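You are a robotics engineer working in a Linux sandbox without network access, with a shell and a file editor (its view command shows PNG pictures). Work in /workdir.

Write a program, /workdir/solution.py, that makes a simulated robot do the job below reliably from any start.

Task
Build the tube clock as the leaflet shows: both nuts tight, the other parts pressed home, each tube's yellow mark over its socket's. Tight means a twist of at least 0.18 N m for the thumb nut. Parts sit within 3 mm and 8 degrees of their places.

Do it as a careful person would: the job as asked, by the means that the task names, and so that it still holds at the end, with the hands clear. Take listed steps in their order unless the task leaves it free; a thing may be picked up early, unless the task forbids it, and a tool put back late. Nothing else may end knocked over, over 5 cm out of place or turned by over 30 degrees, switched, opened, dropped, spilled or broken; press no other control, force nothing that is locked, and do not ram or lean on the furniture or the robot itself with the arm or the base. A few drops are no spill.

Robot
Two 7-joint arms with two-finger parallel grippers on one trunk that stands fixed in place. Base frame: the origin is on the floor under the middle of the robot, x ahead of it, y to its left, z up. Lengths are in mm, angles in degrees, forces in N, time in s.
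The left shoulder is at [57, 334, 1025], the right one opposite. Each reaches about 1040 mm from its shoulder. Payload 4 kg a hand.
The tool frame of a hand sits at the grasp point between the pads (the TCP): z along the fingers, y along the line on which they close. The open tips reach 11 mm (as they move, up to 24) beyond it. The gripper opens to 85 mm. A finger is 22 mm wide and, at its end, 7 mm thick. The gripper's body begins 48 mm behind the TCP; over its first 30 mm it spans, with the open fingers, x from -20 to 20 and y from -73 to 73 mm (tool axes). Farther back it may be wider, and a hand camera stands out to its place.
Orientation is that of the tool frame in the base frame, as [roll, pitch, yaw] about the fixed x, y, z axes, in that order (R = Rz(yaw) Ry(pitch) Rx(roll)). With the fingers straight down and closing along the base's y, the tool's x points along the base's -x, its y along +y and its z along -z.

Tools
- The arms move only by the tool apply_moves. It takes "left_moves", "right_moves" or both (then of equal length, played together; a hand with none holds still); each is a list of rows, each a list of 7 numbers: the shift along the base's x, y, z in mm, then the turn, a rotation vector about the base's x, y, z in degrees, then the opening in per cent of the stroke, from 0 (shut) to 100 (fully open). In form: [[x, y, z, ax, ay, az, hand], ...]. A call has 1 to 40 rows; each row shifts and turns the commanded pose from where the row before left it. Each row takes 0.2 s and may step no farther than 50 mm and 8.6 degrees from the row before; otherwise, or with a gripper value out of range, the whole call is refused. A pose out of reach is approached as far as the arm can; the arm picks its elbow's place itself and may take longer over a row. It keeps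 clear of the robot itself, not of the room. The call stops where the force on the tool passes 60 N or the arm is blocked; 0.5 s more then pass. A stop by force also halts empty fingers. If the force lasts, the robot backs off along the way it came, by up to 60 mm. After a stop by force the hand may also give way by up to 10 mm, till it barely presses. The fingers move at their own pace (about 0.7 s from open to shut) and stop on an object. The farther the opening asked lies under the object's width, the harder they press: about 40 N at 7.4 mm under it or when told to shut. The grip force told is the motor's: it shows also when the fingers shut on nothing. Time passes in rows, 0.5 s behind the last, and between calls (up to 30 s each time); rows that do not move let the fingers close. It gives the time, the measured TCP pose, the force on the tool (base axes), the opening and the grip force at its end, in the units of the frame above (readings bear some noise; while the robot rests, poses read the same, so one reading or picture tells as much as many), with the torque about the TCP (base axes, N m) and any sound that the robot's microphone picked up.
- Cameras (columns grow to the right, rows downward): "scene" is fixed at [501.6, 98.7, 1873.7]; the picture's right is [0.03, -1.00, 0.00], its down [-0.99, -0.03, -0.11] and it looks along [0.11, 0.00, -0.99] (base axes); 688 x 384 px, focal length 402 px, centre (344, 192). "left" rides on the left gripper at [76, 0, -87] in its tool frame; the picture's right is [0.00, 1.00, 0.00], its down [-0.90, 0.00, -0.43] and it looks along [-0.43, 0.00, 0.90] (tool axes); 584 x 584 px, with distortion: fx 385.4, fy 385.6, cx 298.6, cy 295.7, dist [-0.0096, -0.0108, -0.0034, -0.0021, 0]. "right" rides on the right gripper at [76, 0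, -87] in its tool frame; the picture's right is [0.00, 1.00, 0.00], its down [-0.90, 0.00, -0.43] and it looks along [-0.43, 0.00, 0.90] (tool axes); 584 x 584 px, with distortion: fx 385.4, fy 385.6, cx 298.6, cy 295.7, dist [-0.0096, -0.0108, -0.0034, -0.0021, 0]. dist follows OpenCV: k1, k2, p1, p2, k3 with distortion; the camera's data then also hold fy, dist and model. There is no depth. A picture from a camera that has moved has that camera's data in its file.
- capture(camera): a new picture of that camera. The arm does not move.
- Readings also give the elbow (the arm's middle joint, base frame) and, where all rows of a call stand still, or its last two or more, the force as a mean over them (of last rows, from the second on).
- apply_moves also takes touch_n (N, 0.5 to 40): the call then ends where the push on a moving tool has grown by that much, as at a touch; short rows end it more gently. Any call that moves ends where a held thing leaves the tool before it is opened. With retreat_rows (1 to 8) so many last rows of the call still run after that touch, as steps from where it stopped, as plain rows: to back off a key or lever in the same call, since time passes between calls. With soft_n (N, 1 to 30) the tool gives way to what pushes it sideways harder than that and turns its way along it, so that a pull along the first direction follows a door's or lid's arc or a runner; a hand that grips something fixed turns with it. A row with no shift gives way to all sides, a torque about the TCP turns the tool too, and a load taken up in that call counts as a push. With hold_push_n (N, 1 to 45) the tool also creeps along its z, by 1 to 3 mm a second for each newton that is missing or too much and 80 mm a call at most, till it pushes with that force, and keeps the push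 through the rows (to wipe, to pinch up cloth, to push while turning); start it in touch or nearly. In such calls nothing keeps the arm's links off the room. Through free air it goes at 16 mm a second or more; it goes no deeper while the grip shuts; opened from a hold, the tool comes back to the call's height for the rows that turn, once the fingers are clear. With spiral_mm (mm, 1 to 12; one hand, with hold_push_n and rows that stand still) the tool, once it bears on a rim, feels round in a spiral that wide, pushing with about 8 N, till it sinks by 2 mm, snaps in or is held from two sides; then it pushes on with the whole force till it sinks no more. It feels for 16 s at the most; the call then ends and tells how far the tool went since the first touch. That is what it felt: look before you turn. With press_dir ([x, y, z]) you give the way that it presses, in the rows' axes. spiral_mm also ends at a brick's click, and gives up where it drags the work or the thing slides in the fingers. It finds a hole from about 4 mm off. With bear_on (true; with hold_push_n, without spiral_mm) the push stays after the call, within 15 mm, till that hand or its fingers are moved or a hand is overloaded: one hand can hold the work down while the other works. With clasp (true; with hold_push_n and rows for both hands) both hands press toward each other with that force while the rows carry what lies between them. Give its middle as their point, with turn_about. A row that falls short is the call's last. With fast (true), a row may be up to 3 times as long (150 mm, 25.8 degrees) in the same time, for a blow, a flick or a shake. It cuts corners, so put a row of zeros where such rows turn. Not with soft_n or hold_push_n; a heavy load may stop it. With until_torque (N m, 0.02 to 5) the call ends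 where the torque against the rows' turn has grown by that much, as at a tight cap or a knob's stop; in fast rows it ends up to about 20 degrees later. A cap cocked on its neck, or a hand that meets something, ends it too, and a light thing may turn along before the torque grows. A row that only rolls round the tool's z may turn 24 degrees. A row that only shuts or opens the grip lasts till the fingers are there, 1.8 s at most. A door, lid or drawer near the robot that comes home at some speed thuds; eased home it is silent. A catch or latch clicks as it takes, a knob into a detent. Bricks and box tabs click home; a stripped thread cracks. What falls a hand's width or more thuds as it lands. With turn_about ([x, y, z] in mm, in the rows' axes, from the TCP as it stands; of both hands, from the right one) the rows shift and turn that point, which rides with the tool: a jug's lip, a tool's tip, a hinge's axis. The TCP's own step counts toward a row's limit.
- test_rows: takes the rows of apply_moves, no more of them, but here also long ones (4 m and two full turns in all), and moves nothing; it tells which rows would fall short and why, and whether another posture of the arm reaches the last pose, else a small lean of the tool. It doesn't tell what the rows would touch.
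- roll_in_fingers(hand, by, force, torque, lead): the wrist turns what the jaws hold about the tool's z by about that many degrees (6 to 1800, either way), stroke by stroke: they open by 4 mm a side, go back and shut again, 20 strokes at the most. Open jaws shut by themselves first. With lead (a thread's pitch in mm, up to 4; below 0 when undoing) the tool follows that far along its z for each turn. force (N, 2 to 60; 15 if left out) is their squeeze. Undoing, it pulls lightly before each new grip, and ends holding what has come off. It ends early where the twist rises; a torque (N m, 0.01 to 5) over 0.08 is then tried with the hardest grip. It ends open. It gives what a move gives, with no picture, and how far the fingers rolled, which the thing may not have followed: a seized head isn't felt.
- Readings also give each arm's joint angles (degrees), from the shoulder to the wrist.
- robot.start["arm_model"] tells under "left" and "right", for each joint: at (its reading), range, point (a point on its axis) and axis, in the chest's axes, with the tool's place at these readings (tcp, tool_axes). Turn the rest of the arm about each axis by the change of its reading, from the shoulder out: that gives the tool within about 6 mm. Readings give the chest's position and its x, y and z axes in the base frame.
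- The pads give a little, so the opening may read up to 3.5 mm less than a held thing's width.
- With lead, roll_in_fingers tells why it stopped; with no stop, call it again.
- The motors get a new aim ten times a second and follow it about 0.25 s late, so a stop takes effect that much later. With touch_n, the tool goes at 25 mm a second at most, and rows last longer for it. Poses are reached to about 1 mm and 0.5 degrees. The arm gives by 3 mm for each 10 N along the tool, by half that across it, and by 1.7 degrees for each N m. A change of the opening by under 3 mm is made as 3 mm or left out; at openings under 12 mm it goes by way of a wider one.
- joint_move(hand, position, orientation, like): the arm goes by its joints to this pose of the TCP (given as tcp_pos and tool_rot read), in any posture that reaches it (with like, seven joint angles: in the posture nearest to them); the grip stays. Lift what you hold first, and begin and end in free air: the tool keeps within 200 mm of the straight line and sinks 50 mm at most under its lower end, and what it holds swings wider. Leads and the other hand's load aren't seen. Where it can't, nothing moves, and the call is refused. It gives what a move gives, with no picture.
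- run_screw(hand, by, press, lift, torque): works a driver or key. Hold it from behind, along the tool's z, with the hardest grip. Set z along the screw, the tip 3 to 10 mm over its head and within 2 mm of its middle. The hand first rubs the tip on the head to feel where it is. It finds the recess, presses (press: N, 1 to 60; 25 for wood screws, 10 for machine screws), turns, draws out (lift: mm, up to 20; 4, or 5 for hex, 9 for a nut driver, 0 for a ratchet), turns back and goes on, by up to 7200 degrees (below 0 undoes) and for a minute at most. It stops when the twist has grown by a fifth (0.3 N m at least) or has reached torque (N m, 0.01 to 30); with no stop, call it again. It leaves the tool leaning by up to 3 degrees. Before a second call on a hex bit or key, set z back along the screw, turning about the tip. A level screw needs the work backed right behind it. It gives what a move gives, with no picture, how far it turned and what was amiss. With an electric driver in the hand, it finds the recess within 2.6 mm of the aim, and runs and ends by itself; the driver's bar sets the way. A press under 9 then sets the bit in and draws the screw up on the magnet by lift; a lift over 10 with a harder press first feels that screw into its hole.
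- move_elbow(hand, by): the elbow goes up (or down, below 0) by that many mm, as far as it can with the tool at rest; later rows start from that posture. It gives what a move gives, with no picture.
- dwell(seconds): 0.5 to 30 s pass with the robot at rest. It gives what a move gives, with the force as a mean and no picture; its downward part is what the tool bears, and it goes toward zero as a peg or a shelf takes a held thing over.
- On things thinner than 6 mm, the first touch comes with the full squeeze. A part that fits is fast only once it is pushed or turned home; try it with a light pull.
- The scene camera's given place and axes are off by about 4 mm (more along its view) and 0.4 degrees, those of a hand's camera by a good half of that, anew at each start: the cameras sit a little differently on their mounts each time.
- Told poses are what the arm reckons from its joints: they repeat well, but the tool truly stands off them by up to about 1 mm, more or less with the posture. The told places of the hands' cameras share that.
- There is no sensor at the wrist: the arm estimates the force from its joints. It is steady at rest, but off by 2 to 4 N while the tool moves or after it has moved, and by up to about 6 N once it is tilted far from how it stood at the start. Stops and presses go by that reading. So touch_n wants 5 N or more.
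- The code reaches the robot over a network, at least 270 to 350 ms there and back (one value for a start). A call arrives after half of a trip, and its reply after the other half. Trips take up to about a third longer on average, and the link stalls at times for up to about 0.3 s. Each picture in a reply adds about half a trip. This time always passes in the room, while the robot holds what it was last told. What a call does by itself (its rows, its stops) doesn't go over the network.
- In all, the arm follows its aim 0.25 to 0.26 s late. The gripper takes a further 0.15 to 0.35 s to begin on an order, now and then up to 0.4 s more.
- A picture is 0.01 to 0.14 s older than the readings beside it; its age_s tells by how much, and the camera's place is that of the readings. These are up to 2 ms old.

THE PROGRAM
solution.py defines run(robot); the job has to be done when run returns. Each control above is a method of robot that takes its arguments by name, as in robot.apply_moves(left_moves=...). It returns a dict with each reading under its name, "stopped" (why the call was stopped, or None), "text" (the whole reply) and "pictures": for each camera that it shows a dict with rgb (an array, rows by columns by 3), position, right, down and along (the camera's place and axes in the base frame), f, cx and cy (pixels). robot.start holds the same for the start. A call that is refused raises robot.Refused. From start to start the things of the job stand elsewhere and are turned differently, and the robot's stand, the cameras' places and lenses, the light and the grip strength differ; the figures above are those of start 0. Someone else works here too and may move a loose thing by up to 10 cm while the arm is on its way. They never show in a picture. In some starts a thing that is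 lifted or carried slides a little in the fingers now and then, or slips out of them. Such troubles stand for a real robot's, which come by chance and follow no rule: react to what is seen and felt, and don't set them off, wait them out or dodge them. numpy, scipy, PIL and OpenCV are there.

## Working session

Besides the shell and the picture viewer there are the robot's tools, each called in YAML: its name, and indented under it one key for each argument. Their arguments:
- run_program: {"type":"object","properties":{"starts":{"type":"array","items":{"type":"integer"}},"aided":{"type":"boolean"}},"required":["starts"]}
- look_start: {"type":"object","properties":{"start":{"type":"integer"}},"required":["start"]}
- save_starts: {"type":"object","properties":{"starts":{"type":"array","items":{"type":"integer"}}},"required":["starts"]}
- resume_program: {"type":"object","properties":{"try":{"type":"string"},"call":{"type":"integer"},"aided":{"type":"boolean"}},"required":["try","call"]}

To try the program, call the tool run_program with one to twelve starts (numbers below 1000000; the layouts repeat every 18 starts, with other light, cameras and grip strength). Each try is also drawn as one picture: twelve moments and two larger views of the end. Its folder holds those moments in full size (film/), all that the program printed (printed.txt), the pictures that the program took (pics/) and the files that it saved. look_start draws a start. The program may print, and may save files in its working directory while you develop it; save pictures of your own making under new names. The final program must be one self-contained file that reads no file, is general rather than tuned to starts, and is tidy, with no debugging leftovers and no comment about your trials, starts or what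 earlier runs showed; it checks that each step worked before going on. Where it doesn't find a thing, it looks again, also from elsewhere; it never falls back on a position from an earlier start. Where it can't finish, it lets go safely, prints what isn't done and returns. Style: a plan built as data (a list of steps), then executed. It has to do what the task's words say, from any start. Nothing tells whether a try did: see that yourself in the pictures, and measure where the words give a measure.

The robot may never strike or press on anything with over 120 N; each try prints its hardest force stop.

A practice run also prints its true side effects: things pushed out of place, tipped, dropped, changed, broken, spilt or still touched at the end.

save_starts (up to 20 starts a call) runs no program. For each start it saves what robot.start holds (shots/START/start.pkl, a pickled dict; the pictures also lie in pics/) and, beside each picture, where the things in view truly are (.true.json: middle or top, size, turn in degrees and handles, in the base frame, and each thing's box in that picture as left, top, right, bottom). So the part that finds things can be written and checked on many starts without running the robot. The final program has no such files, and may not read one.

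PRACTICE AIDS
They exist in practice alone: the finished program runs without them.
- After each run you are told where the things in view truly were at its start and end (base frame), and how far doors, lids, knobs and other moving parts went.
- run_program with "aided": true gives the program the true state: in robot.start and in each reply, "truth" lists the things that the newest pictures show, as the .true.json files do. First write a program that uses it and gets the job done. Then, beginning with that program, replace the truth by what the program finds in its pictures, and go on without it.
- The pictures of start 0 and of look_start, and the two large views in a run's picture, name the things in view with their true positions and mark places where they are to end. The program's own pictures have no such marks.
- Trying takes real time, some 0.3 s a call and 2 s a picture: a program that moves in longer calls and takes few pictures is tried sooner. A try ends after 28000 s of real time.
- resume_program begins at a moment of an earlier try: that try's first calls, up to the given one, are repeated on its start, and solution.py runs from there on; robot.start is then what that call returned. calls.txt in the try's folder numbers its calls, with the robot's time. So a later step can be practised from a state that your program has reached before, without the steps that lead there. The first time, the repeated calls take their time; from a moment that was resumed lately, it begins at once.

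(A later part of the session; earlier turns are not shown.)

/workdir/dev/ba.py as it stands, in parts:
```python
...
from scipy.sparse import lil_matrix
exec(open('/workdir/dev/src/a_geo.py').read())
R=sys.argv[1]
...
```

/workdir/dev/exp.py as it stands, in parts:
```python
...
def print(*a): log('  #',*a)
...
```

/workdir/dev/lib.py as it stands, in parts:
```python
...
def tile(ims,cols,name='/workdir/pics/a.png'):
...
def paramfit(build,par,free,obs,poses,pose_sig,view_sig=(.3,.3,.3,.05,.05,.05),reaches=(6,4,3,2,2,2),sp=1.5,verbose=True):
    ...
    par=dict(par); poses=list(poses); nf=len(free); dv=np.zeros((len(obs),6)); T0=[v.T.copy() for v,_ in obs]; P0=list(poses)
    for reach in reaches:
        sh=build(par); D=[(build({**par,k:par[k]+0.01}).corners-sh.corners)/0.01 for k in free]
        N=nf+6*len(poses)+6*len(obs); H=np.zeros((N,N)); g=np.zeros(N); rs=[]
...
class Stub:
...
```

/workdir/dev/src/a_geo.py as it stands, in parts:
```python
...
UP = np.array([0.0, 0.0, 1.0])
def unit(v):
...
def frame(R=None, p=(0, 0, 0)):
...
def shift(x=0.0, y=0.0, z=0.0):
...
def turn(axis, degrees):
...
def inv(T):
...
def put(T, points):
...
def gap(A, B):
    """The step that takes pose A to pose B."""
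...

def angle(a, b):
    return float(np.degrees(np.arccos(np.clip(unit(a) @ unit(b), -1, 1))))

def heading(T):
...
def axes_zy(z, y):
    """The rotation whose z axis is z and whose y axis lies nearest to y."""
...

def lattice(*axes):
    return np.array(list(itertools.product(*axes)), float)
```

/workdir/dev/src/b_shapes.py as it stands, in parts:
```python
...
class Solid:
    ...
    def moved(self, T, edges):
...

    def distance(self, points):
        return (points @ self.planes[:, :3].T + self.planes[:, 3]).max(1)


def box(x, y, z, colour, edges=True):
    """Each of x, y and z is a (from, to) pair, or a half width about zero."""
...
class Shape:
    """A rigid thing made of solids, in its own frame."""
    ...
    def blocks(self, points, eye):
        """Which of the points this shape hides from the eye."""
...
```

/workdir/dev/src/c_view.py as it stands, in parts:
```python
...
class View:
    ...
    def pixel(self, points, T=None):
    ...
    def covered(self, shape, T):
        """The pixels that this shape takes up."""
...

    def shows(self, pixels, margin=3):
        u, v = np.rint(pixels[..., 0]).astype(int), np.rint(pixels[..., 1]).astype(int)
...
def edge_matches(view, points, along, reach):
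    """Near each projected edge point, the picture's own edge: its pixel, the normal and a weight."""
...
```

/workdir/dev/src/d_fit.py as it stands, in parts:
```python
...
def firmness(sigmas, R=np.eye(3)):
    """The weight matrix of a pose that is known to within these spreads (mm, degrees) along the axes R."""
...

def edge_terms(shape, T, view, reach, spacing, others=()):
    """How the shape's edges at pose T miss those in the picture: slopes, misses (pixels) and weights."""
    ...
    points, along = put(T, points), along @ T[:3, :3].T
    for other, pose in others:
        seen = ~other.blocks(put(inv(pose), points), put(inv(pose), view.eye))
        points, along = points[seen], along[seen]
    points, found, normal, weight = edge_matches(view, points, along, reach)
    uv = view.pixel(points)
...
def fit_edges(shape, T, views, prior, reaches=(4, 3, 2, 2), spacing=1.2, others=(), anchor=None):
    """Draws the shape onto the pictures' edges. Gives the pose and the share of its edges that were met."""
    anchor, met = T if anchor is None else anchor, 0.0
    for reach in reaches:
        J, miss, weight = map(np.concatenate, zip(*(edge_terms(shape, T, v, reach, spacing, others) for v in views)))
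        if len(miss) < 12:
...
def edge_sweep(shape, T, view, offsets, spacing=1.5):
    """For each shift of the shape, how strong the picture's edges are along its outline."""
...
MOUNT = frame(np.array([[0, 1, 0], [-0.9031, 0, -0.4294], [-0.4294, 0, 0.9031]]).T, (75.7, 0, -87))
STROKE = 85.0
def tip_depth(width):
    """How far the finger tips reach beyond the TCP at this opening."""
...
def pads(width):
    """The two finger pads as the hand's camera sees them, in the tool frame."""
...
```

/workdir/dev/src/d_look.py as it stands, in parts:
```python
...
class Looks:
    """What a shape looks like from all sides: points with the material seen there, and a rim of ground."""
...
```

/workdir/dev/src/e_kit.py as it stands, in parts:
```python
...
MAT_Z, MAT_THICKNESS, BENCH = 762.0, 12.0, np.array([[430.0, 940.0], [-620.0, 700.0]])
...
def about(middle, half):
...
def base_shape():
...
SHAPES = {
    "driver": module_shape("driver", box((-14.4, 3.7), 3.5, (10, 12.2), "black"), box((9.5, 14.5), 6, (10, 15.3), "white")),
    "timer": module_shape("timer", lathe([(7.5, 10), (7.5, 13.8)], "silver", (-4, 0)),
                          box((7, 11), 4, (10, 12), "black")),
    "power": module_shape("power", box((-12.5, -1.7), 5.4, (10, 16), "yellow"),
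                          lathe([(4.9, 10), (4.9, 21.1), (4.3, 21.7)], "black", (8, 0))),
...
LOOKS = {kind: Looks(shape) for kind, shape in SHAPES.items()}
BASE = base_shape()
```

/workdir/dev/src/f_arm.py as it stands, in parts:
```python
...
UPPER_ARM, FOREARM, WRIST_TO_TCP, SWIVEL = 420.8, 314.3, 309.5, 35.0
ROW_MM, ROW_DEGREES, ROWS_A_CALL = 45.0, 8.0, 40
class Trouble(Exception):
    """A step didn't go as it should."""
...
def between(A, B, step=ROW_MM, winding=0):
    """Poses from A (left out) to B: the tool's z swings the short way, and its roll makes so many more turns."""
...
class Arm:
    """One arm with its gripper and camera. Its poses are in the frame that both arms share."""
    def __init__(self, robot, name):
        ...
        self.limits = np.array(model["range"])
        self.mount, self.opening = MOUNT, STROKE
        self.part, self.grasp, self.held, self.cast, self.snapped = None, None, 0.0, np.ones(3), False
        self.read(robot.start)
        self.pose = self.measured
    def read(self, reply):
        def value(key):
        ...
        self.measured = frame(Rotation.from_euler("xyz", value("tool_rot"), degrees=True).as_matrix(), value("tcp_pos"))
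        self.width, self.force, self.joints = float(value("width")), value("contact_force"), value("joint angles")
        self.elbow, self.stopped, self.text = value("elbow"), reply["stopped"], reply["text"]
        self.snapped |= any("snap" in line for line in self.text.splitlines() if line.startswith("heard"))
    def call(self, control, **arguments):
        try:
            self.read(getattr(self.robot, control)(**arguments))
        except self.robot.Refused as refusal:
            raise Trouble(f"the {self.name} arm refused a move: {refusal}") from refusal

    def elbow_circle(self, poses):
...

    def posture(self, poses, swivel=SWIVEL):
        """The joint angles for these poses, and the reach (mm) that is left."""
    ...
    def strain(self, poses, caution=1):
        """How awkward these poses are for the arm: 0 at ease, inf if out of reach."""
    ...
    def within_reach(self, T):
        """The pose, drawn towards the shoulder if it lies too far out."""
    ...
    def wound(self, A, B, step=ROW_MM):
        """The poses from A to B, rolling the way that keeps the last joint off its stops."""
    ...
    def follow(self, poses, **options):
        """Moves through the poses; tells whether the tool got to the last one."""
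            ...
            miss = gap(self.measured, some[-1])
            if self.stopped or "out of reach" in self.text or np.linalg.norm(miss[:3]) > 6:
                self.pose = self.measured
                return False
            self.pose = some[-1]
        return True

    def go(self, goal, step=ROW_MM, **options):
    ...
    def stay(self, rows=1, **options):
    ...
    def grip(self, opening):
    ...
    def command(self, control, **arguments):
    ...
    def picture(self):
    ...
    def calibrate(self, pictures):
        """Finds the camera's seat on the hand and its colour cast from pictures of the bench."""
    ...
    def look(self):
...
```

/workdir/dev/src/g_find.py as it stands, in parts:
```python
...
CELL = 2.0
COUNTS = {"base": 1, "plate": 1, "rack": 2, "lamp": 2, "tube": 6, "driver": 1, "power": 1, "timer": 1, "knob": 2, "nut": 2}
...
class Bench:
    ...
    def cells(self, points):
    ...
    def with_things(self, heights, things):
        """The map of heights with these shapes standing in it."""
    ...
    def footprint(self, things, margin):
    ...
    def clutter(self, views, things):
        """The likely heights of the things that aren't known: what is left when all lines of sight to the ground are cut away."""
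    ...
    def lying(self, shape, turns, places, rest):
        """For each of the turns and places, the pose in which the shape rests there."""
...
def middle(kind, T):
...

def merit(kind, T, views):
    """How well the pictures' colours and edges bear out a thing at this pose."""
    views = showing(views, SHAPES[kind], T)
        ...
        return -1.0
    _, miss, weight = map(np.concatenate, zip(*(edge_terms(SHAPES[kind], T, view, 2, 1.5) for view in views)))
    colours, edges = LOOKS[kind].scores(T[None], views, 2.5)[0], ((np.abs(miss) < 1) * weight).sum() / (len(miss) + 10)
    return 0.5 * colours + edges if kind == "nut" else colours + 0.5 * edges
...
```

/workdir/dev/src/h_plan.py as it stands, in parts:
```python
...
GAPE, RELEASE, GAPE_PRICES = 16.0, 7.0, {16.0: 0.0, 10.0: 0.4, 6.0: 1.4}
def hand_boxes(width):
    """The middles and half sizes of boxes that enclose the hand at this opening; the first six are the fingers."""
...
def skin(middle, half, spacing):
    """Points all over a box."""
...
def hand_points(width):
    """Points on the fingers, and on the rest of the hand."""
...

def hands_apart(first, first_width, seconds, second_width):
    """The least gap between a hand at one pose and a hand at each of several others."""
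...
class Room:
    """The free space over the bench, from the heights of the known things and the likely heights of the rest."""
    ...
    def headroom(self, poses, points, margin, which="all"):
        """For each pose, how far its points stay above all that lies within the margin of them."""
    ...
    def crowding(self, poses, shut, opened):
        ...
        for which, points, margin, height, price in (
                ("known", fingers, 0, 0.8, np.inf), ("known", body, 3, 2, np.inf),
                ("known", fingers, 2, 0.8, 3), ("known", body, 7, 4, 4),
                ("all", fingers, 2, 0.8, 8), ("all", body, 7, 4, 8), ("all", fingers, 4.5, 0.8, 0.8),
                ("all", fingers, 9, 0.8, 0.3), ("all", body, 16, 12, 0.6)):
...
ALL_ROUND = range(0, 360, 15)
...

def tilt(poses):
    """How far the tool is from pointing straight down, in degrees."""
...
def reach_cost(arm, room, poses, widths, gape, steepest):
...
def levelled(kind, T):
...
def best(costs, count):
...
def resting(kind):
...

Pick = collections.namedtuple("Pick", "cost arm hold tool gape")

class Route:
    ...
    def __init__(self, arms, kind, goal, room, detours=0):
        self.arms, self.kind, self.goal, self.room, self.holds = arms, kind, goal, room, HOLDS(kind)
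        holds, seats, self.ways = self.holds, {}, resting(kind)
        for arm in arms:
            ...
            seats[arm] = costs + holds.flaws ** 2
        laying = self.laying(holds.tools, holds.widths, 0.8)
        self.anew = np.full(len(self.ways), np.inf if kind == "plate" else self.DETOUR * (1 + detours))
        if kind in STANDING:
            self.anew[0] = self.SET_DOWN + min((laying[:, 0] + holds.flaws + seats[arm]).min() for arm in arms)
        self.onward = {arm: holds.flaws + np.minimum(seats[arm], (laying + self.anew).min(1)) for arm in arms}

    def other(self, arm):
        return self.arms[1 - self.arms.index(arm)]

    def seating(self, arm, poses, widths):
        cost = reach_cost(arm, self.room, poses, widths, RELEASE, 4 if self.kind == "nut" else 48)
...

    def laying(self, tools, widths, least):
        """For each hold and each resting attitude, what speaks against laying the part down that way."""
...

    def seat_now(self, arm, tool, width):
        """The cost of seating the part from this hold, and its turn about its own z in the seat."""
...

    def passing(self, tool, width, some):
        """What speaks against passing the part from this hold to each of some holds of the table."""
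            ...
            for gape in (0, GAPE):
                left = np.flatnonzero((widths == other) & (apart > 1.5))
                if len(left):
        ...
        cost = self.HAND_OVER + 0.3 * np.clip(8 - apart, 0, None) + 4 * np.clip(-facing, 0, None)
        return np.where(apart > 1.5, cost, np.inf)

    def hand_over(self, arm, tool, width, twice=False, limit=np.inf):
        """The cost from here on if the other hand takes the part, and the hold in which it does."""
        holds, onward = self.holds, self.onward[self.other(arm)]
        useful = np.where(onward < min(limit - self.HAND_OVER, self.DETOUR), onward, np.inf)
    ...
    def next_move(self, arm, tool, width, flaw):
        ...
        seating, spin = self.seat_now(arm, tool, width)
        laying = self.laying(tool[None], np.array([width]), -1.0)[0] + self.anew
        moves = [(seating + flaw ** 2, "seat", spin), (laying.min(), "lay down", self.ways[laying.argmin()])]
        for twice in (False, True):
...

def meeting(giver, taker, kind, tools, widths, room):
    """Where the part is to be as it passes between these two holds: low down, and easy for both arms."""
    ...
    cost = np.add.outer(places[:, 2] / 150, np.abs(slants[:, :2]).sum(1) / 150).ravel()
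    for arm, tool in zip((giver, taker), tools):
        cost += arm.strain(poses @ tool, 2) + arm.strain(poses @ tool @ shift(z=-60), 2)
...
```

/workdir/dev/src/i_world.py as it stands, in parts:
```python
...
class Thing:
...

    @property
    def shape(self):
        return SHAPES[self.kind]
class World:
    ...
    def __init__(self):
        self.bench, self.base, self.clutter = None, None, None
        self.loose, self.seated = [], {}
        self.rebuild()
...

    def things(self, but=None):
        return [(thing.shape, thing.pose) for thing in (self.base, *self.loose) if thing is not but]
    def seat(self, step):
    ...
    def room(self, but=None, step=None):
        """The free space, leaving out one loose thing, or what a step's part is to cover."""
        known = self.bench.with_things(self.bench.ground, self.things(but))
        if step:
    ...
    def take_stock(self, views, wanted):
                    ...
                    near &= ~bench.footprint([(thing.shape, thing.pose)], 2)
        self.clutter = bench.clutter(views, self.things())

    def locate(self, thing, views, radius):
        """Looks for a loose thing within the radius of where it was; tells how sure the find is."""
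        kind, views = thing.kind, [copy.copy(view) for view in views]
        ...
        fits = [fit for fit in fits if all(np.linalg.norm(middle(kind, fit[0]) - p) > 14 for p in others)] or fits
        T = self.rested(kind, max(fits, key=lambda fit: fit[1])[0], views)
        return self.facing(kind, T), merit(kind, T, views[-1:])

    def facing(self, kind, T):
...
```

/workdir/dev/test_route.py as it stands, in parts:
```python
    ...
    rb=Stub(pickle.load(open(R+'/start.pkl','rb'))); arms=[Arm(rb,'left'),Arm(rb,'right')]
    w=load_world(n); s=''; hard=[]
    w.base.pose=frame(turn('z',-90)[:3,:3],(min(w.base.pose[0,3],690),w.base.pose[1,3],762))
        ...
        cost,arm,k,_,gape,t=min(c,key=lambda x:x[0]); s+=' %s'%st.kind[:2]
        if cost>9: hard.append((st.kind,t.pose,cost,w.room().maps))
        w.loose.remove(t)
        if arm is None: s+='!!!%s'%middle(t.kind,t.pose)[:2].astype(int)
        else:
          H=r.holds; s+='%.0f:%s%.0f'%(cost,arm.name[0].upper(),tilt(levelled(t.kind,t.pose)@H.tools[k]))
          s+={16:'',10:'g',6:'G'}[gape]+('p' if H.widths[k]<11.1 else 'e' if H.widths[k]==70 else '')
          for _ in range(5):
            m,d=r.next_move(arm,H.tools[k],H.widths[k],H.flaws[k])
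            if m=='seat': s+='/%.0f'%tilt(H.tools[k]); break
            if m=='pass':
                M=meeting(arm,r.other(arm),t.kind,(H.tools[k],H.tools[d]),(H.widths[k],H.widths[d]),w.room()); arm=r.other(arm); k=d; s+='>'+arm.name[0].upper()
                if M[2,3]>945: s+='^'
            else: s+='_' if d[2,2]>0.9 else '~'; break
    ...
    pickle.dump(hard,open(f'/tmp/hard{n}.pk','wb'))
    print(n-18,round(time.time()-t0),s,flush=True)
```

```bash
cd /workdir && python - <<'E'
p='dev/src/d_fit.py'; s=open(p).read()
s=s.replace("    for reach in reaches:\n        J, miss","    for reach in reaches if views else ():\n        J, miss")
open(p,'w').write(s)
p='dev/test_route.py'; s=open(p).read()
s=s.replace("hard.append((st.kind,t.pose,cost,w.room().maps))","hard.append((st.kind,t.pose,cost,w.room(t).maps))")
open(p,'w').write(s)
E
cat > dev/t_hard.py <<'E'
exec(open('/workdir/dev/lib.py').read())
for n in map(int,sys.argv[1:]):
    R=glob.glob(f'/workdir/runs/0[01][019]_start{n}')[0]
    rb=Stub(pickle.load(open(R+'/start.pkl','rb'))); arms=[Arm(rb,'left'),Arm(rb,'right')]
    for kind,P,cost,maps in pickle.load(open(f'/tmp/hard{n}.pk','rb')):
        if cost<17.5: continue
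        room=Room(maps['known'],maps['all']); H=HOLDS(kind); poses=levelled(kind,P)@H.tools; print('L%d'%(n-18),kind,middle(kind,P).round(),'ax',P[:3,2],'cost %.0f'%cost)
        st=np.min([a.strain(poses) for a in arms],0); ok=np.isfinite(st)&(tilt(poses)<62); rows=[]
        for w in np.unique(H.widths):
            k=np.flatnonzero(ok&(H.widths==w))
            if not len(k): continue
            f,b=hand_points(round(min(w+6,85))); tips=hand_points(round(w))[0]; f=np.vstack([f,tips[tips[:,2]>5]])
            h=np.array([room.headroom(poses[k],p,m,wh) for p,m,wh in ((f,0,'known'),(f,2,'known'),(b,3,'known'),(f,2,'all'),(b,7,'all'))]).T
            for j in np.argsort(-np.minimum(np.minimum(h[:,0],h[:,2]),2)-0.01*np.minimum(h[:,3:].min(1),2)+tilt(poses[k])/1e4)[:1]: print('    w',w,'n',len(k),'tilt %.0f'%tilt(poses[k[j]]),'flaw %.1f'%H.flaws[k[j]],h[j].round(1))
E
export OMP_NUM_THREADS=1; (python dev/test_stock.py 28 27 33 > /tmp/s2; python dev/test_route.py 28 27 33 >> /tmp/s2) & python dev/test_route.py 18 20 21 22 23 25 26 31 32 34 35 > /tmp/s1; wait; cat /tmp/s2; python dev/t_hard.py 21 22 26 27 31 32 33 34 35
```

```text
28 69s  nut62(3) 18
27 63s  18
33 54s  18
10 15  dr5:L21/15 . . . nu5:R6_ nu26:R21G>L>R/0 kn2:R15/15 kn14:R13~ . . . . . tu9:L15>R/0 tu10:L0Gp>R/0 tu17:L3e>R>L/0
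9 16  . ti6:R7_ . . . . . . . . . tu8:L7g>R/15 . tu9:L0>R^>L/0 tu9:R0>L>R/0 tu16:L0e~
15 9  dr5:R1_ ti5:R1_ . . . nu20:L19_ . . . . . . . tu7:L30>R/7 tu16:L15e~ tu17:L15e~
L3 driver [848. -14. 757.] ax [ 0.15 -0.08 -0.99] cost inf
    w 24 n 16 tilt 51 flaw 2.3 [ -0.   -0.    9.6  -0.  -69.8]
    w 34 n 88 tilt 38 flaw 1.1 [-0.7 -0.7  3.2 -0.7 -7. ]
L4 tube [547. 365. 771.] ax [ 0.31  0.95 -0.01] cost inf
    w 6.0 n 6 tilt 1 flaw 3.4 [-3.7 -3.7 38.7 -3.7 38.7]
    w 18.0 n 972 tilt 15 flaw 0.8 [-4.5 -4.9 26.4 -4.9 26.4]
    w 20.2 n 854 tilt 15 flaw 0.4 [-1.7 -5.9 24.8 -5.9 24.8]
    w 70.0 n 20 tilt 30 flaw 3.0 [-0.  -0.7 34.8 -0.7 27.3]
L8 nut [834. 308. 763.] ax [0.97 0.   0.23] cost 24
    w 25.6 n 144 tilt 13 flaw 0.0 [  7.2   7.2  49.8 -80.8 -59.2]
L8 tube [756.  94. 774.] ax [-0.04 -0.99 -0.16] cost inf
    w 11.0 n 8 tilt 31 flaw 2.5 [-12.7 -18.1 -41.9 -18.1 -44.7]
    w 18.0 n 566 tilt 21 flaw 1.0 [  5.5   5.5 -16.5   5.5 -16.5]
    w 20.2 n 504 tilt 6 flaw 0.0 [10.6 10.6 -8.  10.6 -8. ]
    w 70.0 n 16 tilt 17 flaw 3.0 [ -0.6  -0.6   8.8 -17.9 -19.6]
L13 tube [591. 388. 773.] ax [0.14 0.99 0.04] cost inf
    w 11.0 n 8 tilt 15 flaw 3.0 [-4.4 -5.2 24.  -5.2 24. ]
    w 18.0 n 988 tilt 20 flaw 0.9 [-3.5 -7.5 20.9 -7.5 20.8]
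    w 20.2 n 796 tilt 15 flaw 0.4 [-2.8 -6.8 23.4 -6.8 23.4]
    w 70.0 n 24 tilt 30 flaw 3.0 [-1.4 -3.6 24.3 -3.6 23.9]
L14 tube [597. 322. 772.] ax [ 0.23  0.97 -0.01] cost inf
    w 6.0 n 6 tilt 15 flaw 3.4 [-8.8 -8.9 29.  -8.9 26.5]
    w 18.0 n 1002 tilt 14 flaw 0.9 [-6.  -8.8 32.6 -8.8 32.6]
    w 20.2 n 834 tilt 1 flaw 0.4 [-6.2 -6.2 37.6 -6.2 37.6]
    w 70.0 n 24 tilt 30 flaw 3.0 [-4.2 -7.9 24.3 -7.9 24.2]
L15 nut [774. 104. 759.] ax [0.43 0.   0.9 ] cost 20
    w 25.6 n 200 tilt 19 flaw 0.0 [ 1.9 -2.1 15.5 -2.1 15.5]
L16 tube [740. 237. 771.] ax [ 0.1  -0.99 -0.05] cost 22
    w 11.0 n 8 tilt 3 flaw 3.0 [  8.    8.   51.8 -13.8 -45.2]
    w 18.0 n 592 tilt 18 flaw 0.9 [  2.3   2.3  17.4 -35.1  -8.9]
    w 20.2 n 514 tilt 15 flaw 0.4 [  2.    2.   37.4 -70.1 -37.1]
    w 70.0 n 20 tilt 3 flaw 3.0 [ 3.7  3.7 48.1  3.7 -9.4]
L17 tube [794. 144. 759.] ax [ 0.44  0.9  -0.04] cost 25
    w 18.0 n 434 tilt 15 flaw 0.8 [  0.6   0.6   5.1   0.6 -15.1]
    w 20.2 n 422 tilt 23 flaw 1.1 [ -1.4  -4.    0.8  -4.  -25.3]
    w 70.0 n 8 tilt 15 flaw 3.0 [  0.9   0.9  27.9   0.9 -50.1]
```

```bash
cd /workdir && python - <<'E'
p='dev/src/h_plan.py'; s=open(p).read()
s=s.replace('''("known", fingers, 0, 0.8, np.inf), ("known", body, 3, 2, np.inf),
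                ("known", fingers, 2, 0.8, 3), ("known", body, 7, 4, 4),
                ("all", fingers, 2, 0.8, 8), ("all", body, 7, 4, 8),''','''("known", fingers, 0, -1, np.inf), ("known", body, 3, 2, np.inf),
                ("known", fingers, 2, 0.8, 1), ("known", body, 7, 4, 3),
                ("all", fingers, 2, 0.8, 8), ("all", body, 7, 4, 5),''')
s=s.replace('''def hands_apart(first''','''def hand_hull(width):
    """The boxes that enclose the hand, as a shape."""
    return Shape([box(*zip(middle - half, middle + half), "black", False) for middle, half in zip(*hand_boxes(width))])


def hands_apart(first''')
s=s.replace('''    def other(self, arm):
        return self.arms[1 - self.arms.index(arm)]

''','').replace("self.other(arm)","arm.partner")
s=s.replace('''def meeting(giver, taker, kind, tools, widths, room):''','''def meeting(giver, kind, tools, widths, room):''').replace("zip((giver, taker), tools)","zip((giver, giver.partner), tools)")
s+='''

def vantages(arm, kind, T, tools, width, base, room):
    """Poses, best first, from which a free hand sees a part at T while the other hand works at the poses 'tools'."""
    sights = lattice((190, 240), (18, 30, 44), ALL_ROUND)
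    cameras = np.array([shift(*put(T, (0, 0, 15))) @ turn("z", yaw) @ turn("y", 90 + dip) @ shift(z=-far) for far, dip, yaw in sights])
    poses = (cameras[:, None] @ np.array([turn("z", roll) @ inv(MOUNT) for roll in range(0, 360, 30)])).reshape(-1, 4, 4)
    wrists = poses[:, :3, 3] - WRIST_TO_TCP * poses[:, :3, 2]
    aside = arm.side * (wrists[:, 1] - put(tools[0], (0, 0, -WRIST_TO_TCP))[1])
    cost = arm.strain(poses, 2) + np.abs(arm.posture(poses)[0][:, 6] - arm.joints[6]) / 400 + (tilt(poses) / 90) ** 2
    cost[(wrists[:, 0] < 230) | (aside < 130) | (tilt(poses) > 75)] = np.inf
    left = np.flatnonzero(np.isfinite(cost))
    if not len(left):
        return []
    apart = np.min([hands_apart(tool, width + RELEASE, poses[left], STROKE) for tool in tools], 0)
    cost[left[(apart < 28) | (room.headroom(poses[left], np.vstack(hand_points(STROKE)), 22) < 15)]] = np.inf
    poses, cost = poses.reshape(len(sights), -1, 4, 4), cost.reshape(len(sights), -1)
    rolls, own = cost.argmin(1), unit(T[:3, 3] - (tools[0] @ MOUNT)[:3, 3])
    cost = cost.min(1) + sights[:, 0] / 200 + 1.5 * np.abs(cameras[:, :3, 2] @ own)
    cost += 6 * np.clip(0.85 - cameras[:, :3, 2] @ T[:3, 1], 0, 0.6) * (kind == "tube")
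    some, screens = best(cost, 40), [(hand_hull(width), tools[0]), (base.shape, base.pose)]
    for k in some:
        eye = cameras[k, :3, 3]
        for shape, weight in ((SHAPES[kind], 3), (MARK, 3 * (kind == "tube"))):
            points = put(T, shape.outline(put(inv(T), eye), 2.0)[0])
            cost[k] += weight * hidden(points, eye, screens).mean()
    return [poses[k, rolls[k]] for k in some[np.argsort(cost[some])]]


def shove(route, T, room, bench):
    """A push by the shut fingers that frees a hemmed-in part: the arm, and the tool's poses at its start and end."""
    shape, runs, pushes = SHAPES[route.kind], np.arange(0, 150, 10), []
    body, centre = put(T, shape.corners), put(T, shape.centre)
    core = shape.centre + 0.7 * (shape.corners - shape.centre)
    for yaw in range(0, 360, 5):
        way, across = turn("z", yaw)[:3, :2].T
        if route.kind in ("tube", "lamp") and abs(way @ T[:3, 2]) < 0.9:
            continue
        moves = np.array([shift(*run * way) for run in runs])
        level = bench.ground[bench.cells(centre + (runs[:, None] + 10) * way)] == bench.ground[bench.cells(centre)]
        free = np.cumprod(level & (room.headroom(shift(*12 * way) @ moves @ T, core, 0) > 0)) > 0
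        rear = body[body @ way < (body @ way).min() + 4].mean(0)
        behind = (*(rear - 20 * way)[:2], body[:, 2].min() + 3 + tip_depth(0))
        for arm, aside, roll in itertools.product(route.arms, range(-8, 9, 2), (-90, 90)):
            start = shift(*behind + aside * across) @ downward(yaw + roll)
            costs = np.maximum.accumulate(reach_cost(arm, room, moves @ start, 0 * runs, 0, 10)) + abs(aside) / 5
            pushes += [(costs[k] + runs[k] / 50, arm, start, runs[k] * way) for k in range(3, len(runs), 2) if free[k]]
    found, tried = (np.inf, None), []
    for cost, arm, start, move in sorted(pushes, key=lambda push: push[0]):
        if cost < min(found[0] - 5, 12) and len(tried) < 14 and all(np.linalg.norm(move - other) > 15 for other in tried):
            tried.append(move)
            cost += route.pick(shift(*move - 12 * unit(move)) @ T, room).cost
            found = min(found, (cost, arm, start, shift(*move) @ start), key=lambda push: push[0])
    if np.isinf(found[0]):
        raise Trouble(f"the {route.kind} lies where the fingers can't get at it")
    return found[1:]
'''
s=s.replace('''def tilt(poses):''','''def downward(yaw=0.0, lean=0.0):
    """The tool pointing down, with its camera towards the yaw and its fingers leaning that way."""
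    return turn("z", yaw) @ turn("y", -lean) @ frame(np.diag([1.0, -1, -1]))


def tilt(poses):''')
open(p,'w').write(s)

p='dev/src/b_shapes.py'; s=open(p).read()
s=s.replace('''
    def distance(self, points):
        return np.min([s.distance(points) for s in self.solids], axis=0)
''','''

def hidden(points, eye, screens):
    """Which of the points are hidden from the eye by any of these shapes at their poses."""
    return np.any([np.zeros(len(points), bool), *(shape.blocks(put(inv(T), points), put(inv(T), eye)) for shape, T in screens)], 0)
''')
open(p,'w').write(s)

p='dev/src/d_fit.py'; s=open(p).read()
s=s.replace('''    for other, pose in others:
        seen = ~other.blocks(put(inv(pose), points), put(inv(pose), view.eye))
        points, along = points[seen], along[seen]
    points, found, normal, weight = edge_matches(view, points, along, reach)''','''    seen = ~hidden(points, view.eye, screens)
    points, found, normal, weight = edge_matches(view, points[seen], along[seen], reach)''').replace("others=()","screens=()").replace("spacing, others)","spacing, screens)")
s=s.replace(", screens=(), anchor=None):",", screens=()):").replace("anchor, met = T if anchor is None else anchor, 0.0","anchor, met = T, 0.0")
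s=s.replace('''    points, along = points[seen], along[seen]
    normal = unit(''','''    if not seen.any():
        return np.zeros(len(offsets))
    points, along = points[seen], along[seen]
    normal = unit(''')
open(p,'w').write(s)

p='dev/src/c_view.py'; s=open(p).read()
s=s.replace('''    def shows(self, pixels''','''    def screen(self, shape, T, point):
        """Leaves out the pixels of those small solids of the shape that stand in front of the point."""
        sight = unit((point - self.eye) * (1, 1, 0))
        front = [solid for solid in shape.solids if solid.radius < 90 and (put(T, solid.centre) - point) @ sight < -6]
        if front:
            self.free &= ~self.covered(Shape(front), T)
            self.bins[~self.free] = -1

    def shows(self, pixels''')
open(p,'w').write(s)

p='dev/src/e_kit.py'; s=open(p).read()
s=s.replace('''BASE = base_shape()
''','''BASE = base_shape()
MARK = Shape([solid for solid in SHAPES["tube"].solids if solid.colour == "yellow"])
BARE_TUBE = Shape([solid for solid in SHAPES["tube"].solids[1:] if solid.colour != "yellow"])
''')
open(p,'w').write(s)

p='dev/src/f_arm.py'; s=open(p).read()
s=s.replace('''        self.mount, self.opening = MOUNT, STROKE
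        self.part, self.grasp, self.held, self.cast, self.snapped = None, None, 0.0, np.ones(3), False
''','''        self.mount, self.cast, self.opening, self.partner = MOUNT, np.ones(3), STROKE, None
        self.part, self.grasp, self.held, self.flaw, self.snapped = None, None, 0.0, 0.0, False
''')
s=s.replace('''        self.elbow, self.stopped, self.text = value("elbow"), reply["stopped"], reply["text"]''','''        self.stopped, self.text = reply["stopped"], reply["text"]''')
s=s.replace('''        self.width, self.force, self.joints = float(value("width")), value("contact_force"), value("joint angles")''','''        self.width, self.joints = float(value("width")), value("joint angles")''')
s=s.replace('''            self.read(getattr(self.robot, control)(**arguments))
        except self.robot.Refused as refusal:
            raise Trouble(f"the {self.name} arm refused a move: {refusal}") from refusal
''','''            reply = getattr(self.robot, control)(**arguments)
        except self.robot.Refused as refusal:
            raise Trouble(f"the {self.name} arm refused a move: {refusal}") from refusal
        self.read(reply)
        self.partner.read(reply)
''')
old=s[s.index('    @property\n    def swivel'):s.index('    def posture(')]
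s=s.replace(old,'')
s=s.replace('''            if self.stopped or "out of reach" in self.text or np.linalg.norm(miss[:3]) > 6:
                self.pose = self.measured
                return False
            self.pose = some[-1]
''','''            arrived = not self.stopped and "out of reach" not in self.text and small(miss, 15, 10)
            self.pose = some[-1] if arrived and small(miss, 1.6, 1.2) else self.measured
            if not arrived:
                return False
''')
open(p,'w').write(s)

p='dev/src/a_geo.py'; s=open(p).read()
s=s.replace('''def angle(a, b):''','''def small(step, mm, degrees):
    return np.linalg.norm(step[:3]) < mm and np.linalg.norm(step[3:]) < degrees


def angle(a, b):''').replace("\n\n\n\ndef lattice","\n\n\ndef lattice")
open(p,'w').write(s)

p='dev/src/g_find.py'; s=open(p).read()
s=s.replace('''def merit(kind, T, views):
    """How well the pictures' colours and edges bear out a thing at this pose."""''','''def merit(kind, T, views, rim=2.5, screens=()):
    """How well the pictures' colours and edges bear out a thing at this pose; rim weighs the ground around it."""''').replace("edge_terms(SHAPES[kind], T, view, 2, 1.5) for","edge_terms(SHAPES[kind], T, view, 2, 1.5, screens) for").replace("LOOKS[kind].scores(T[None], views, 2.5)[0], (","LOOKS[kind].scores(T[None], views, rim)[0], (")
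s+='''

def mark_areas(T, view, spins):
    """For each turn of a tube about its axis, the area (square mm) in the picture that speaks for its yellow mark."""
    face, areas = lattice(np.arange(-2.8, 2.9, 0.4), (-10.55, -10.2), np.arange(10.7, 16.4, 0.4)), []
    eye = put(inv(T), view.eye)
    for spin in spins:
        points = put(turn("z", spin), face)
        sight = unit((eye - points)[:, :2])
        ahead, beside = (points[:, :2] * sight).sum(1), points[:, 0] * sight[:, 1] - points[:, 1] * sight[:, 0]
        uv = np.rint(view.pixel(put(T, points[(ahead > 0) | (np.abs(beside) > 10.1)]))).astype(int)
        uv = uv[view.shows(uv)]
        areas.append(EVIDENCE[NAMES.index("yellow")][view.colours.take(np.unique(uv @ (1, view.size[0])))].sum())
    return np.array(areas) * (np.linalg.norm(eye) / view.K[0, 0]) ** 2


def spun(T, views):
    """A tube's pose, turned about its axis to where the pictures show its mark; and the area that they show of it."""
    spins = np.arange(-180, 180, 1.5)
    areas = ndimage.uniform_filter1d(sum(mark_areas(T, view, spins) for view in views), 3, mode="wrap")
    k = (areas - np.abs(spins) / 30).argmax()
    return T @ turn("z", spins[k]), areas[k]


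def slid(kind, shape, T, tool, views):
    """The likeliest poses of a part that may have slid or swung between the pads."""
    slides = lattice(np.arange(-10, 10.1), [0], np.arange(-10, 14.1))
    shifts, trials = slides @ tool[:3, :3].T, []
    for swing in range(-36, 37, 3):
        poses = np.tile(tool @ turn("y", swing) @ inv(tool) @ T, (len(shifts), 1, 1))
        scores = np.mean([edge_sweep(shape, poses[0], view, shifts, 2.0) for view in views], 0) / 8
        poses[:, :3, 3] += shifts
        scores += LOOKS[kind].scores(poses, views, 0.3) - np.linalg.norm(slides, axis=1) / 400 - abs(swing) / 1200
        trials.append((scores.max(), poses[scores.argmax()]))
    return [pose for _, pose in sorted(trials, key=lambda trial: -trial[0])[:3]]


def held_pose(kind, T, tool, views):
    """The pose of a part that is thought to lie at T between the pads of the tool, and how well it is borne out."""
    shape, paired = BARE_TUBE if kind == "tube" else SHAPES[kind], len(views) > 1
    sight = axes_zy(middle(kind, T) - views[0].eye, tool[:3, 1])
    prior = firmness([2, 0.4, 2, 0.5, 3, 0.5], tool) if paired else firmness([2, 0.3, 0.15, 0.3, 0.3, 0.3], sight)

    def fitted(T):
        T, _ = fit_edges(shape, T, views, prior, (6, 4, 3, 2, 2), 0.7)
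        if kind == "tube":
            T, area = spun(T, views)
            if area > 8:
                loose = np.linalg.inv(prior) + 9 * np.outer(*[np.r_[0, 0, 0, T[:3, 2]]] * 2)
                T, _ = fit_edges(SHAPES[kind], T, views, np.linalg.inv(loose), (2, 2, 2), 0.7)
        return T, merit(kind, T, views, 0.3)
    kept = fitted(T)
    other = max(map(fitted, slid(kind, shape, T, tool, views)), key=lambda fit: fit[1])
    return other if other[1] > kept[1] + (0.03 if paired else 0.2) else kept
'''
open(p,'w').write(s)

p='dev/src/i_world.py'; s=open(p).read()
old=s[s.index('        self.loose, self.seated = [], {}'):s.index('    def things(self')]
new='''        self.loose, self.seated, self.bumps = [], {}, []
        self.rebuild()

    def assembly(self, but=None):
        """The shape of the base with the parts that sit in it, leaving out that of one step."""
        return Shape(BASE.solids + [solid.moved(shift(*step.place) @ spin, step.fit == "press")
                                    for step, spin in self.seated.items() if step != but for solid in SHAPES[step.kind].solids])

    def rebuild(self):
        SHAPES["base"] = self.assembly()
        LOOKS["base"] = Looks(SHAPES["base"])

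'''
s=s.replace(old,new)
s=s.replace("known = self.bench.with_things(self.bench.ground, self.things(but))","known = self.bench.with_things(self.bench.ground, self.things(but) + self.bumps)")
s=s.replace('''        self.clutter = bench.clutter(views, self.things())
''','''        self.clutter = bench.clutter(views, self.things())
        for plate in (thing for thing in self.loose if thing.kind == "plate"):
            self.clutter[bench.footprint([(plate.shape, plate.pose @ turn("z", 0))], 0) & (np.abs((bench.grid - plate.pose[:2, 3]) @ plate.pose[:2, 0]) > 45)] = plate.pose[2, 3]
''') if False else s
s=s.replace('''        T = self.rested(kind, max(fits, key=lambda fit: fit[1])[0], views)
''','''        T = self.rested(kind, max(fits, key=lambda fit: fit[1])[0], views)
        T = spun(T, views)[0] if kind == "tube" else T
''')
open(p,'w').write(s)
E
cat > dev/src/j_job.py <<'E'
# ---------------------------------------------------------------- doing the job

HOVER, DOWN, NUT_TORQUE, ATTEMPTS = 45.0, [0, 0, -1], 0.3, 9
SURVEY = {"right": (-60, -230, -400), "left": (70, 230, 390, 550)}


def raised(T, level):
    return shift(z=max(level - T[2, 3], 0)) @ T


class Job:
    def __init__(self, robot):
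        self.world, self.arms, self.fast = World(), [Arm(robot, "left"), Arm(robot, "right")], set()
        for arm, partner in zip(self.arms, self.arms[::-1]):
            arm.partner = partner

    # ------------------------------------------------------------ getting about

    def outline(self, arm):
        """Points on the hand and on what it holds."""
        points = [*hand_points(round(max(arm.opening, arm.width)))]
        if arm.part:
            low, high = arm.part.shape.corners.min(0), arm.part.shape.corners.max(0)
            points.append(put(arm.grasp, skin((low + high) / 2, (high - low) / 2, 15)))
        return np.vstack(points)

    def path(self, arm, goal):
        """Poses up, across and down to the goal, no higher than they must be; and whether they keep off the other hand."""
        def apart(poses):
            return hands_apart(arm.partner.pose, arm.partner.width, np.array(poses), max(arm.opening, arm.width)).min()
        step, points, least = 28 if arm.part else ROW_MM, self.outline(arm), min(apart([arm.pose, goal]), 30) - 4
        room, poses = self.world.room() if self.world.base else None, None
        for level in np.arange(min(arm.pose[2, 3], goal[2, 3]), 1100, 15).tolist() + [1100]:
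            start = arm.within_reach(raised(arm.pose, level))
            across = [arm.within_reach(T) for T in (start, *arm.wound(start, raised(goal, level), step))]
            if level == 1100 or room is None or room.headroom(np.array(across), points, 22).min() > 12:
                up = between(arm.pose, start, 20) if not small(gap(arm.pose, start), 1, 1) else []
                down = between(across[-1], goal, 20) if not small(gap(across[-1], goal), 0.1, 0.1) else []
                poses = up + across[0 if up else 1:] + (across[-1:] + down if down else [])
                if apart(poses) > least:
                    return poses, True
        return poses, False

    def travel(self, arm, goal):
        """Takes the hand to the goal; by the joints, high over the bench, if its posture doesn't let it go straight."""
        poses, _ = self.path(arm, goal)
        arrived = arm.follow(poses)
        self.check_hold(arm)
        if arrived:
            return
        if arm.stopped:
            raise Trouble(f"the {arm.name} arm was stopped on its way: {arm.stopped}")
        level = max(max(T[2, 3] for T in poses), 980)
        arm.go(arm.within_reach(raised(arm.pose, level)))
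        self.swing(arm, arm.within_reach(raised(goal, level)))
        arrived = arm.go(goal, 20)
        self.check_hold(arm)
        if not arrived:
            raise Trouble(f"the {arm.name} arm can't get there")

    def swing(self, arm, goal):
        """Goes by the joints to the goal, in the arm's usual posture."""
        arm.command("joint_move", position=goal[:3, 3].tolist(), like=arm.posture(goal)[0].tolist(),
                    orientation=Rotation.from_matrix(goal[:3, :3]).as_euler("xyz", degrees=True).tolist())

    def park(self, arm):
        place = shift(420, arm.side * 480, 1060) @ downward()
        if not small(gap(arm.pose, place), 20, 20):
            self.travel(arm, place)
        if np.abs(arm.posture(place)[0] - arm.joints).max() > 130:
            self.swing(arm, place)

    def clear_over(self, arm, T):
        """The pose, raised until the hand is well clear of all things, and within reach."""
        lack = 8 - self.world.room().headroom(T[None], self.outline(arm), 8)[0]
        return arm.within_reach(shift(z=max(lack, 0)) @ T)

    def gripping(self, arm, width):
        return width - 4.5 < arm.width < width + 3

    def lose(self, kind, T, why):
        """Notes that a part has got away near this pose, to be looked for."""
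        self.world.loose.append(Thing(kind, shift(z=MAT_Z - T[2, 3]) @ T, 0.0))
        raise Trouble(why)

    def check_hold(self, arm):
        if arm.part and not self.gripping(arm, arm.held):
            kind, arm.part = arm.part.kind, None
            self.lose(kind, arm.measured @ arm.grasp, f"the {kind} isn't in the {arm.name} hand as it should be")

    # ------------------------------------------------------------ looking

    def survey(self):
        """Looks over the whole bench with both hands."""
        views, tool = [], downward(0, 10)
        for arm in self.arms[::-1]:
            self.park(arm.partner)
            self.park(arm)
            arm.opening, pictures = 0 if arm.part else STROKE, []
            for x, y in [(580, y) for y in SURVEY[arm.name][::-1]] + [(770, y) for y in SURVEY[arm.name]]:
                self.travel(arm, shift(*(x, y, 1060) - (tool @ MOUNT)[:3, 3]) @ tool)
                pictures.append(arm.picture())
            if arm.mount is MOUNT:
                arm.calibrate(pictures)
            views += [arm.view(picture) for picture in pictures]
        taken = collections.Counter(part.kind for part in (*self.world.seated, *(arm.part for arm in self.arms)) if part)
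        self.world.take_stock(views, {kind: count - taken[kind] for kind, count in COUNTS.items()})

    def seek(self, thing, radius=135):
        """Looks from above for a thing; tells whether it was found within the radius of its last place."""
        place, views = middle(thing.kind, thing.pose), []
        arm = min(self.arms, key=lambda arm: (arm.part is not None, -arm.side * place[1]))
        self.park(arm.partner)
        arm.opening = STROKE
        for aside in (-45, 45):
            tool = downward(0, 20)
            eye = (max(place[0] - 20, 500), place[1] + aside, 1010 + 50 * (thing.kind == "base"))
            self.travel(arm, self.clear_over(arm, shift(*eye - (tool @ MOUNT)[:3, 3]) @ tool))
            views.append(arm.look())
        thing.pose, thing.sureness = self.world.locate(thing, views, radius)
        return thing.sureness > 0.55

    def see_grasp(self, arm, *views):
        """Measures how the part lies between the fingers, from the hand's own picture and maybe one by the other hand."""
        T, sureness = held_pose(arm.part.kind, views[0].tool @ arm.grasp, views[0].tool, views)
        arm.grasp = inv(views[0].tool) @ T
        return sureness

    def see_base(self, arm, view):
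        """Measures where the base stands."""
        base, offsets = self.world.base, lattice(*[np.arange(-6, 6.1, 0.75)] * 2, [0])
        screens = [(arm.part.shape, view.tool @ arm.grasp)] if arm.part else []
        T = shift(*base.pose[:2, 3], MAT_Z) @ turn("z", heading(base.pose))
        T[:3, 3] += offsets[(edge_sweep(base.shape, T, view, offsets) - 0.01 * (offsets ** 2).sum(1)).argmax()]
        T, met = fit_edges(base.shape, T, [view], firmness([3, 3, 0.1, 0.02, 0.02, 1]), (6, 4, 3, 2, 2), 1.0, screens)
        if met < 0.35:
            base.sureness = 0.0
            raise Trouble("the base isn't where it was")
        base.pose = T
        return met

    def post_watch(self, arm, step, T, tools):
        """Brings the other hand to where it sees the step's part at T; tells whether there is such a place."""
        watcher, world = arm.partner, self.world
        watcher.opening = STROKE
        base = types.SimpleNamespace(shape=world.assembly(step), pose=world.base.pose)
        for place in vantages(watcher, step.kind, T, tools, arm.held, base, world.room())[:6]:
            poses, clear = self.path(watcher, place)
            if clear:
                watcher.follow(poses)
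                return small(gap(watcher.measured, place), 30, 10)
        return False

    def views_of_seat(self, arm, step, T, watched):
        """The hand's picture of the step's part at T, and the watching hand's, which is set right by the base's edges."""
        base, views = self.world.base, [arm.look()]
        self.see_base(arm, views[0])
        hand = hand_hull(arm.width), arm.pose
        if watched:
            view = arm.partner.look()
            seen, met = fit_edges(base.shape, base.pose, [view], firmness([1.5] * 3 + [0.25] * 3), (7, 5, 3, 2, 2), 1.0,
                                  [hand, (SHAPES[step.kind], T)][:1 + bool(arm.part)])
            view.T = base.pose @ inv(seen) @ view.T
            for shape, pose in (hand, (self.world.assembly(step), base.pose)):
                view.screen(shape, pose, middle(step.kind, T))
            views += [view] if met > 0.3 else []
        return views

    # ------------------------------------------------------------ picking up

    def fetch(self, route):
        """Picks up a loose part of the route's kind; gives the arm that holds it."""
        world = self.world
        ways = [(route.pick(thing.pose, world.room(thing)), thing) for thing in world.loose if thing.kind == route.kind]
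        if not ways:
            raise Trouble(f"no {route.kind} is to be seen")
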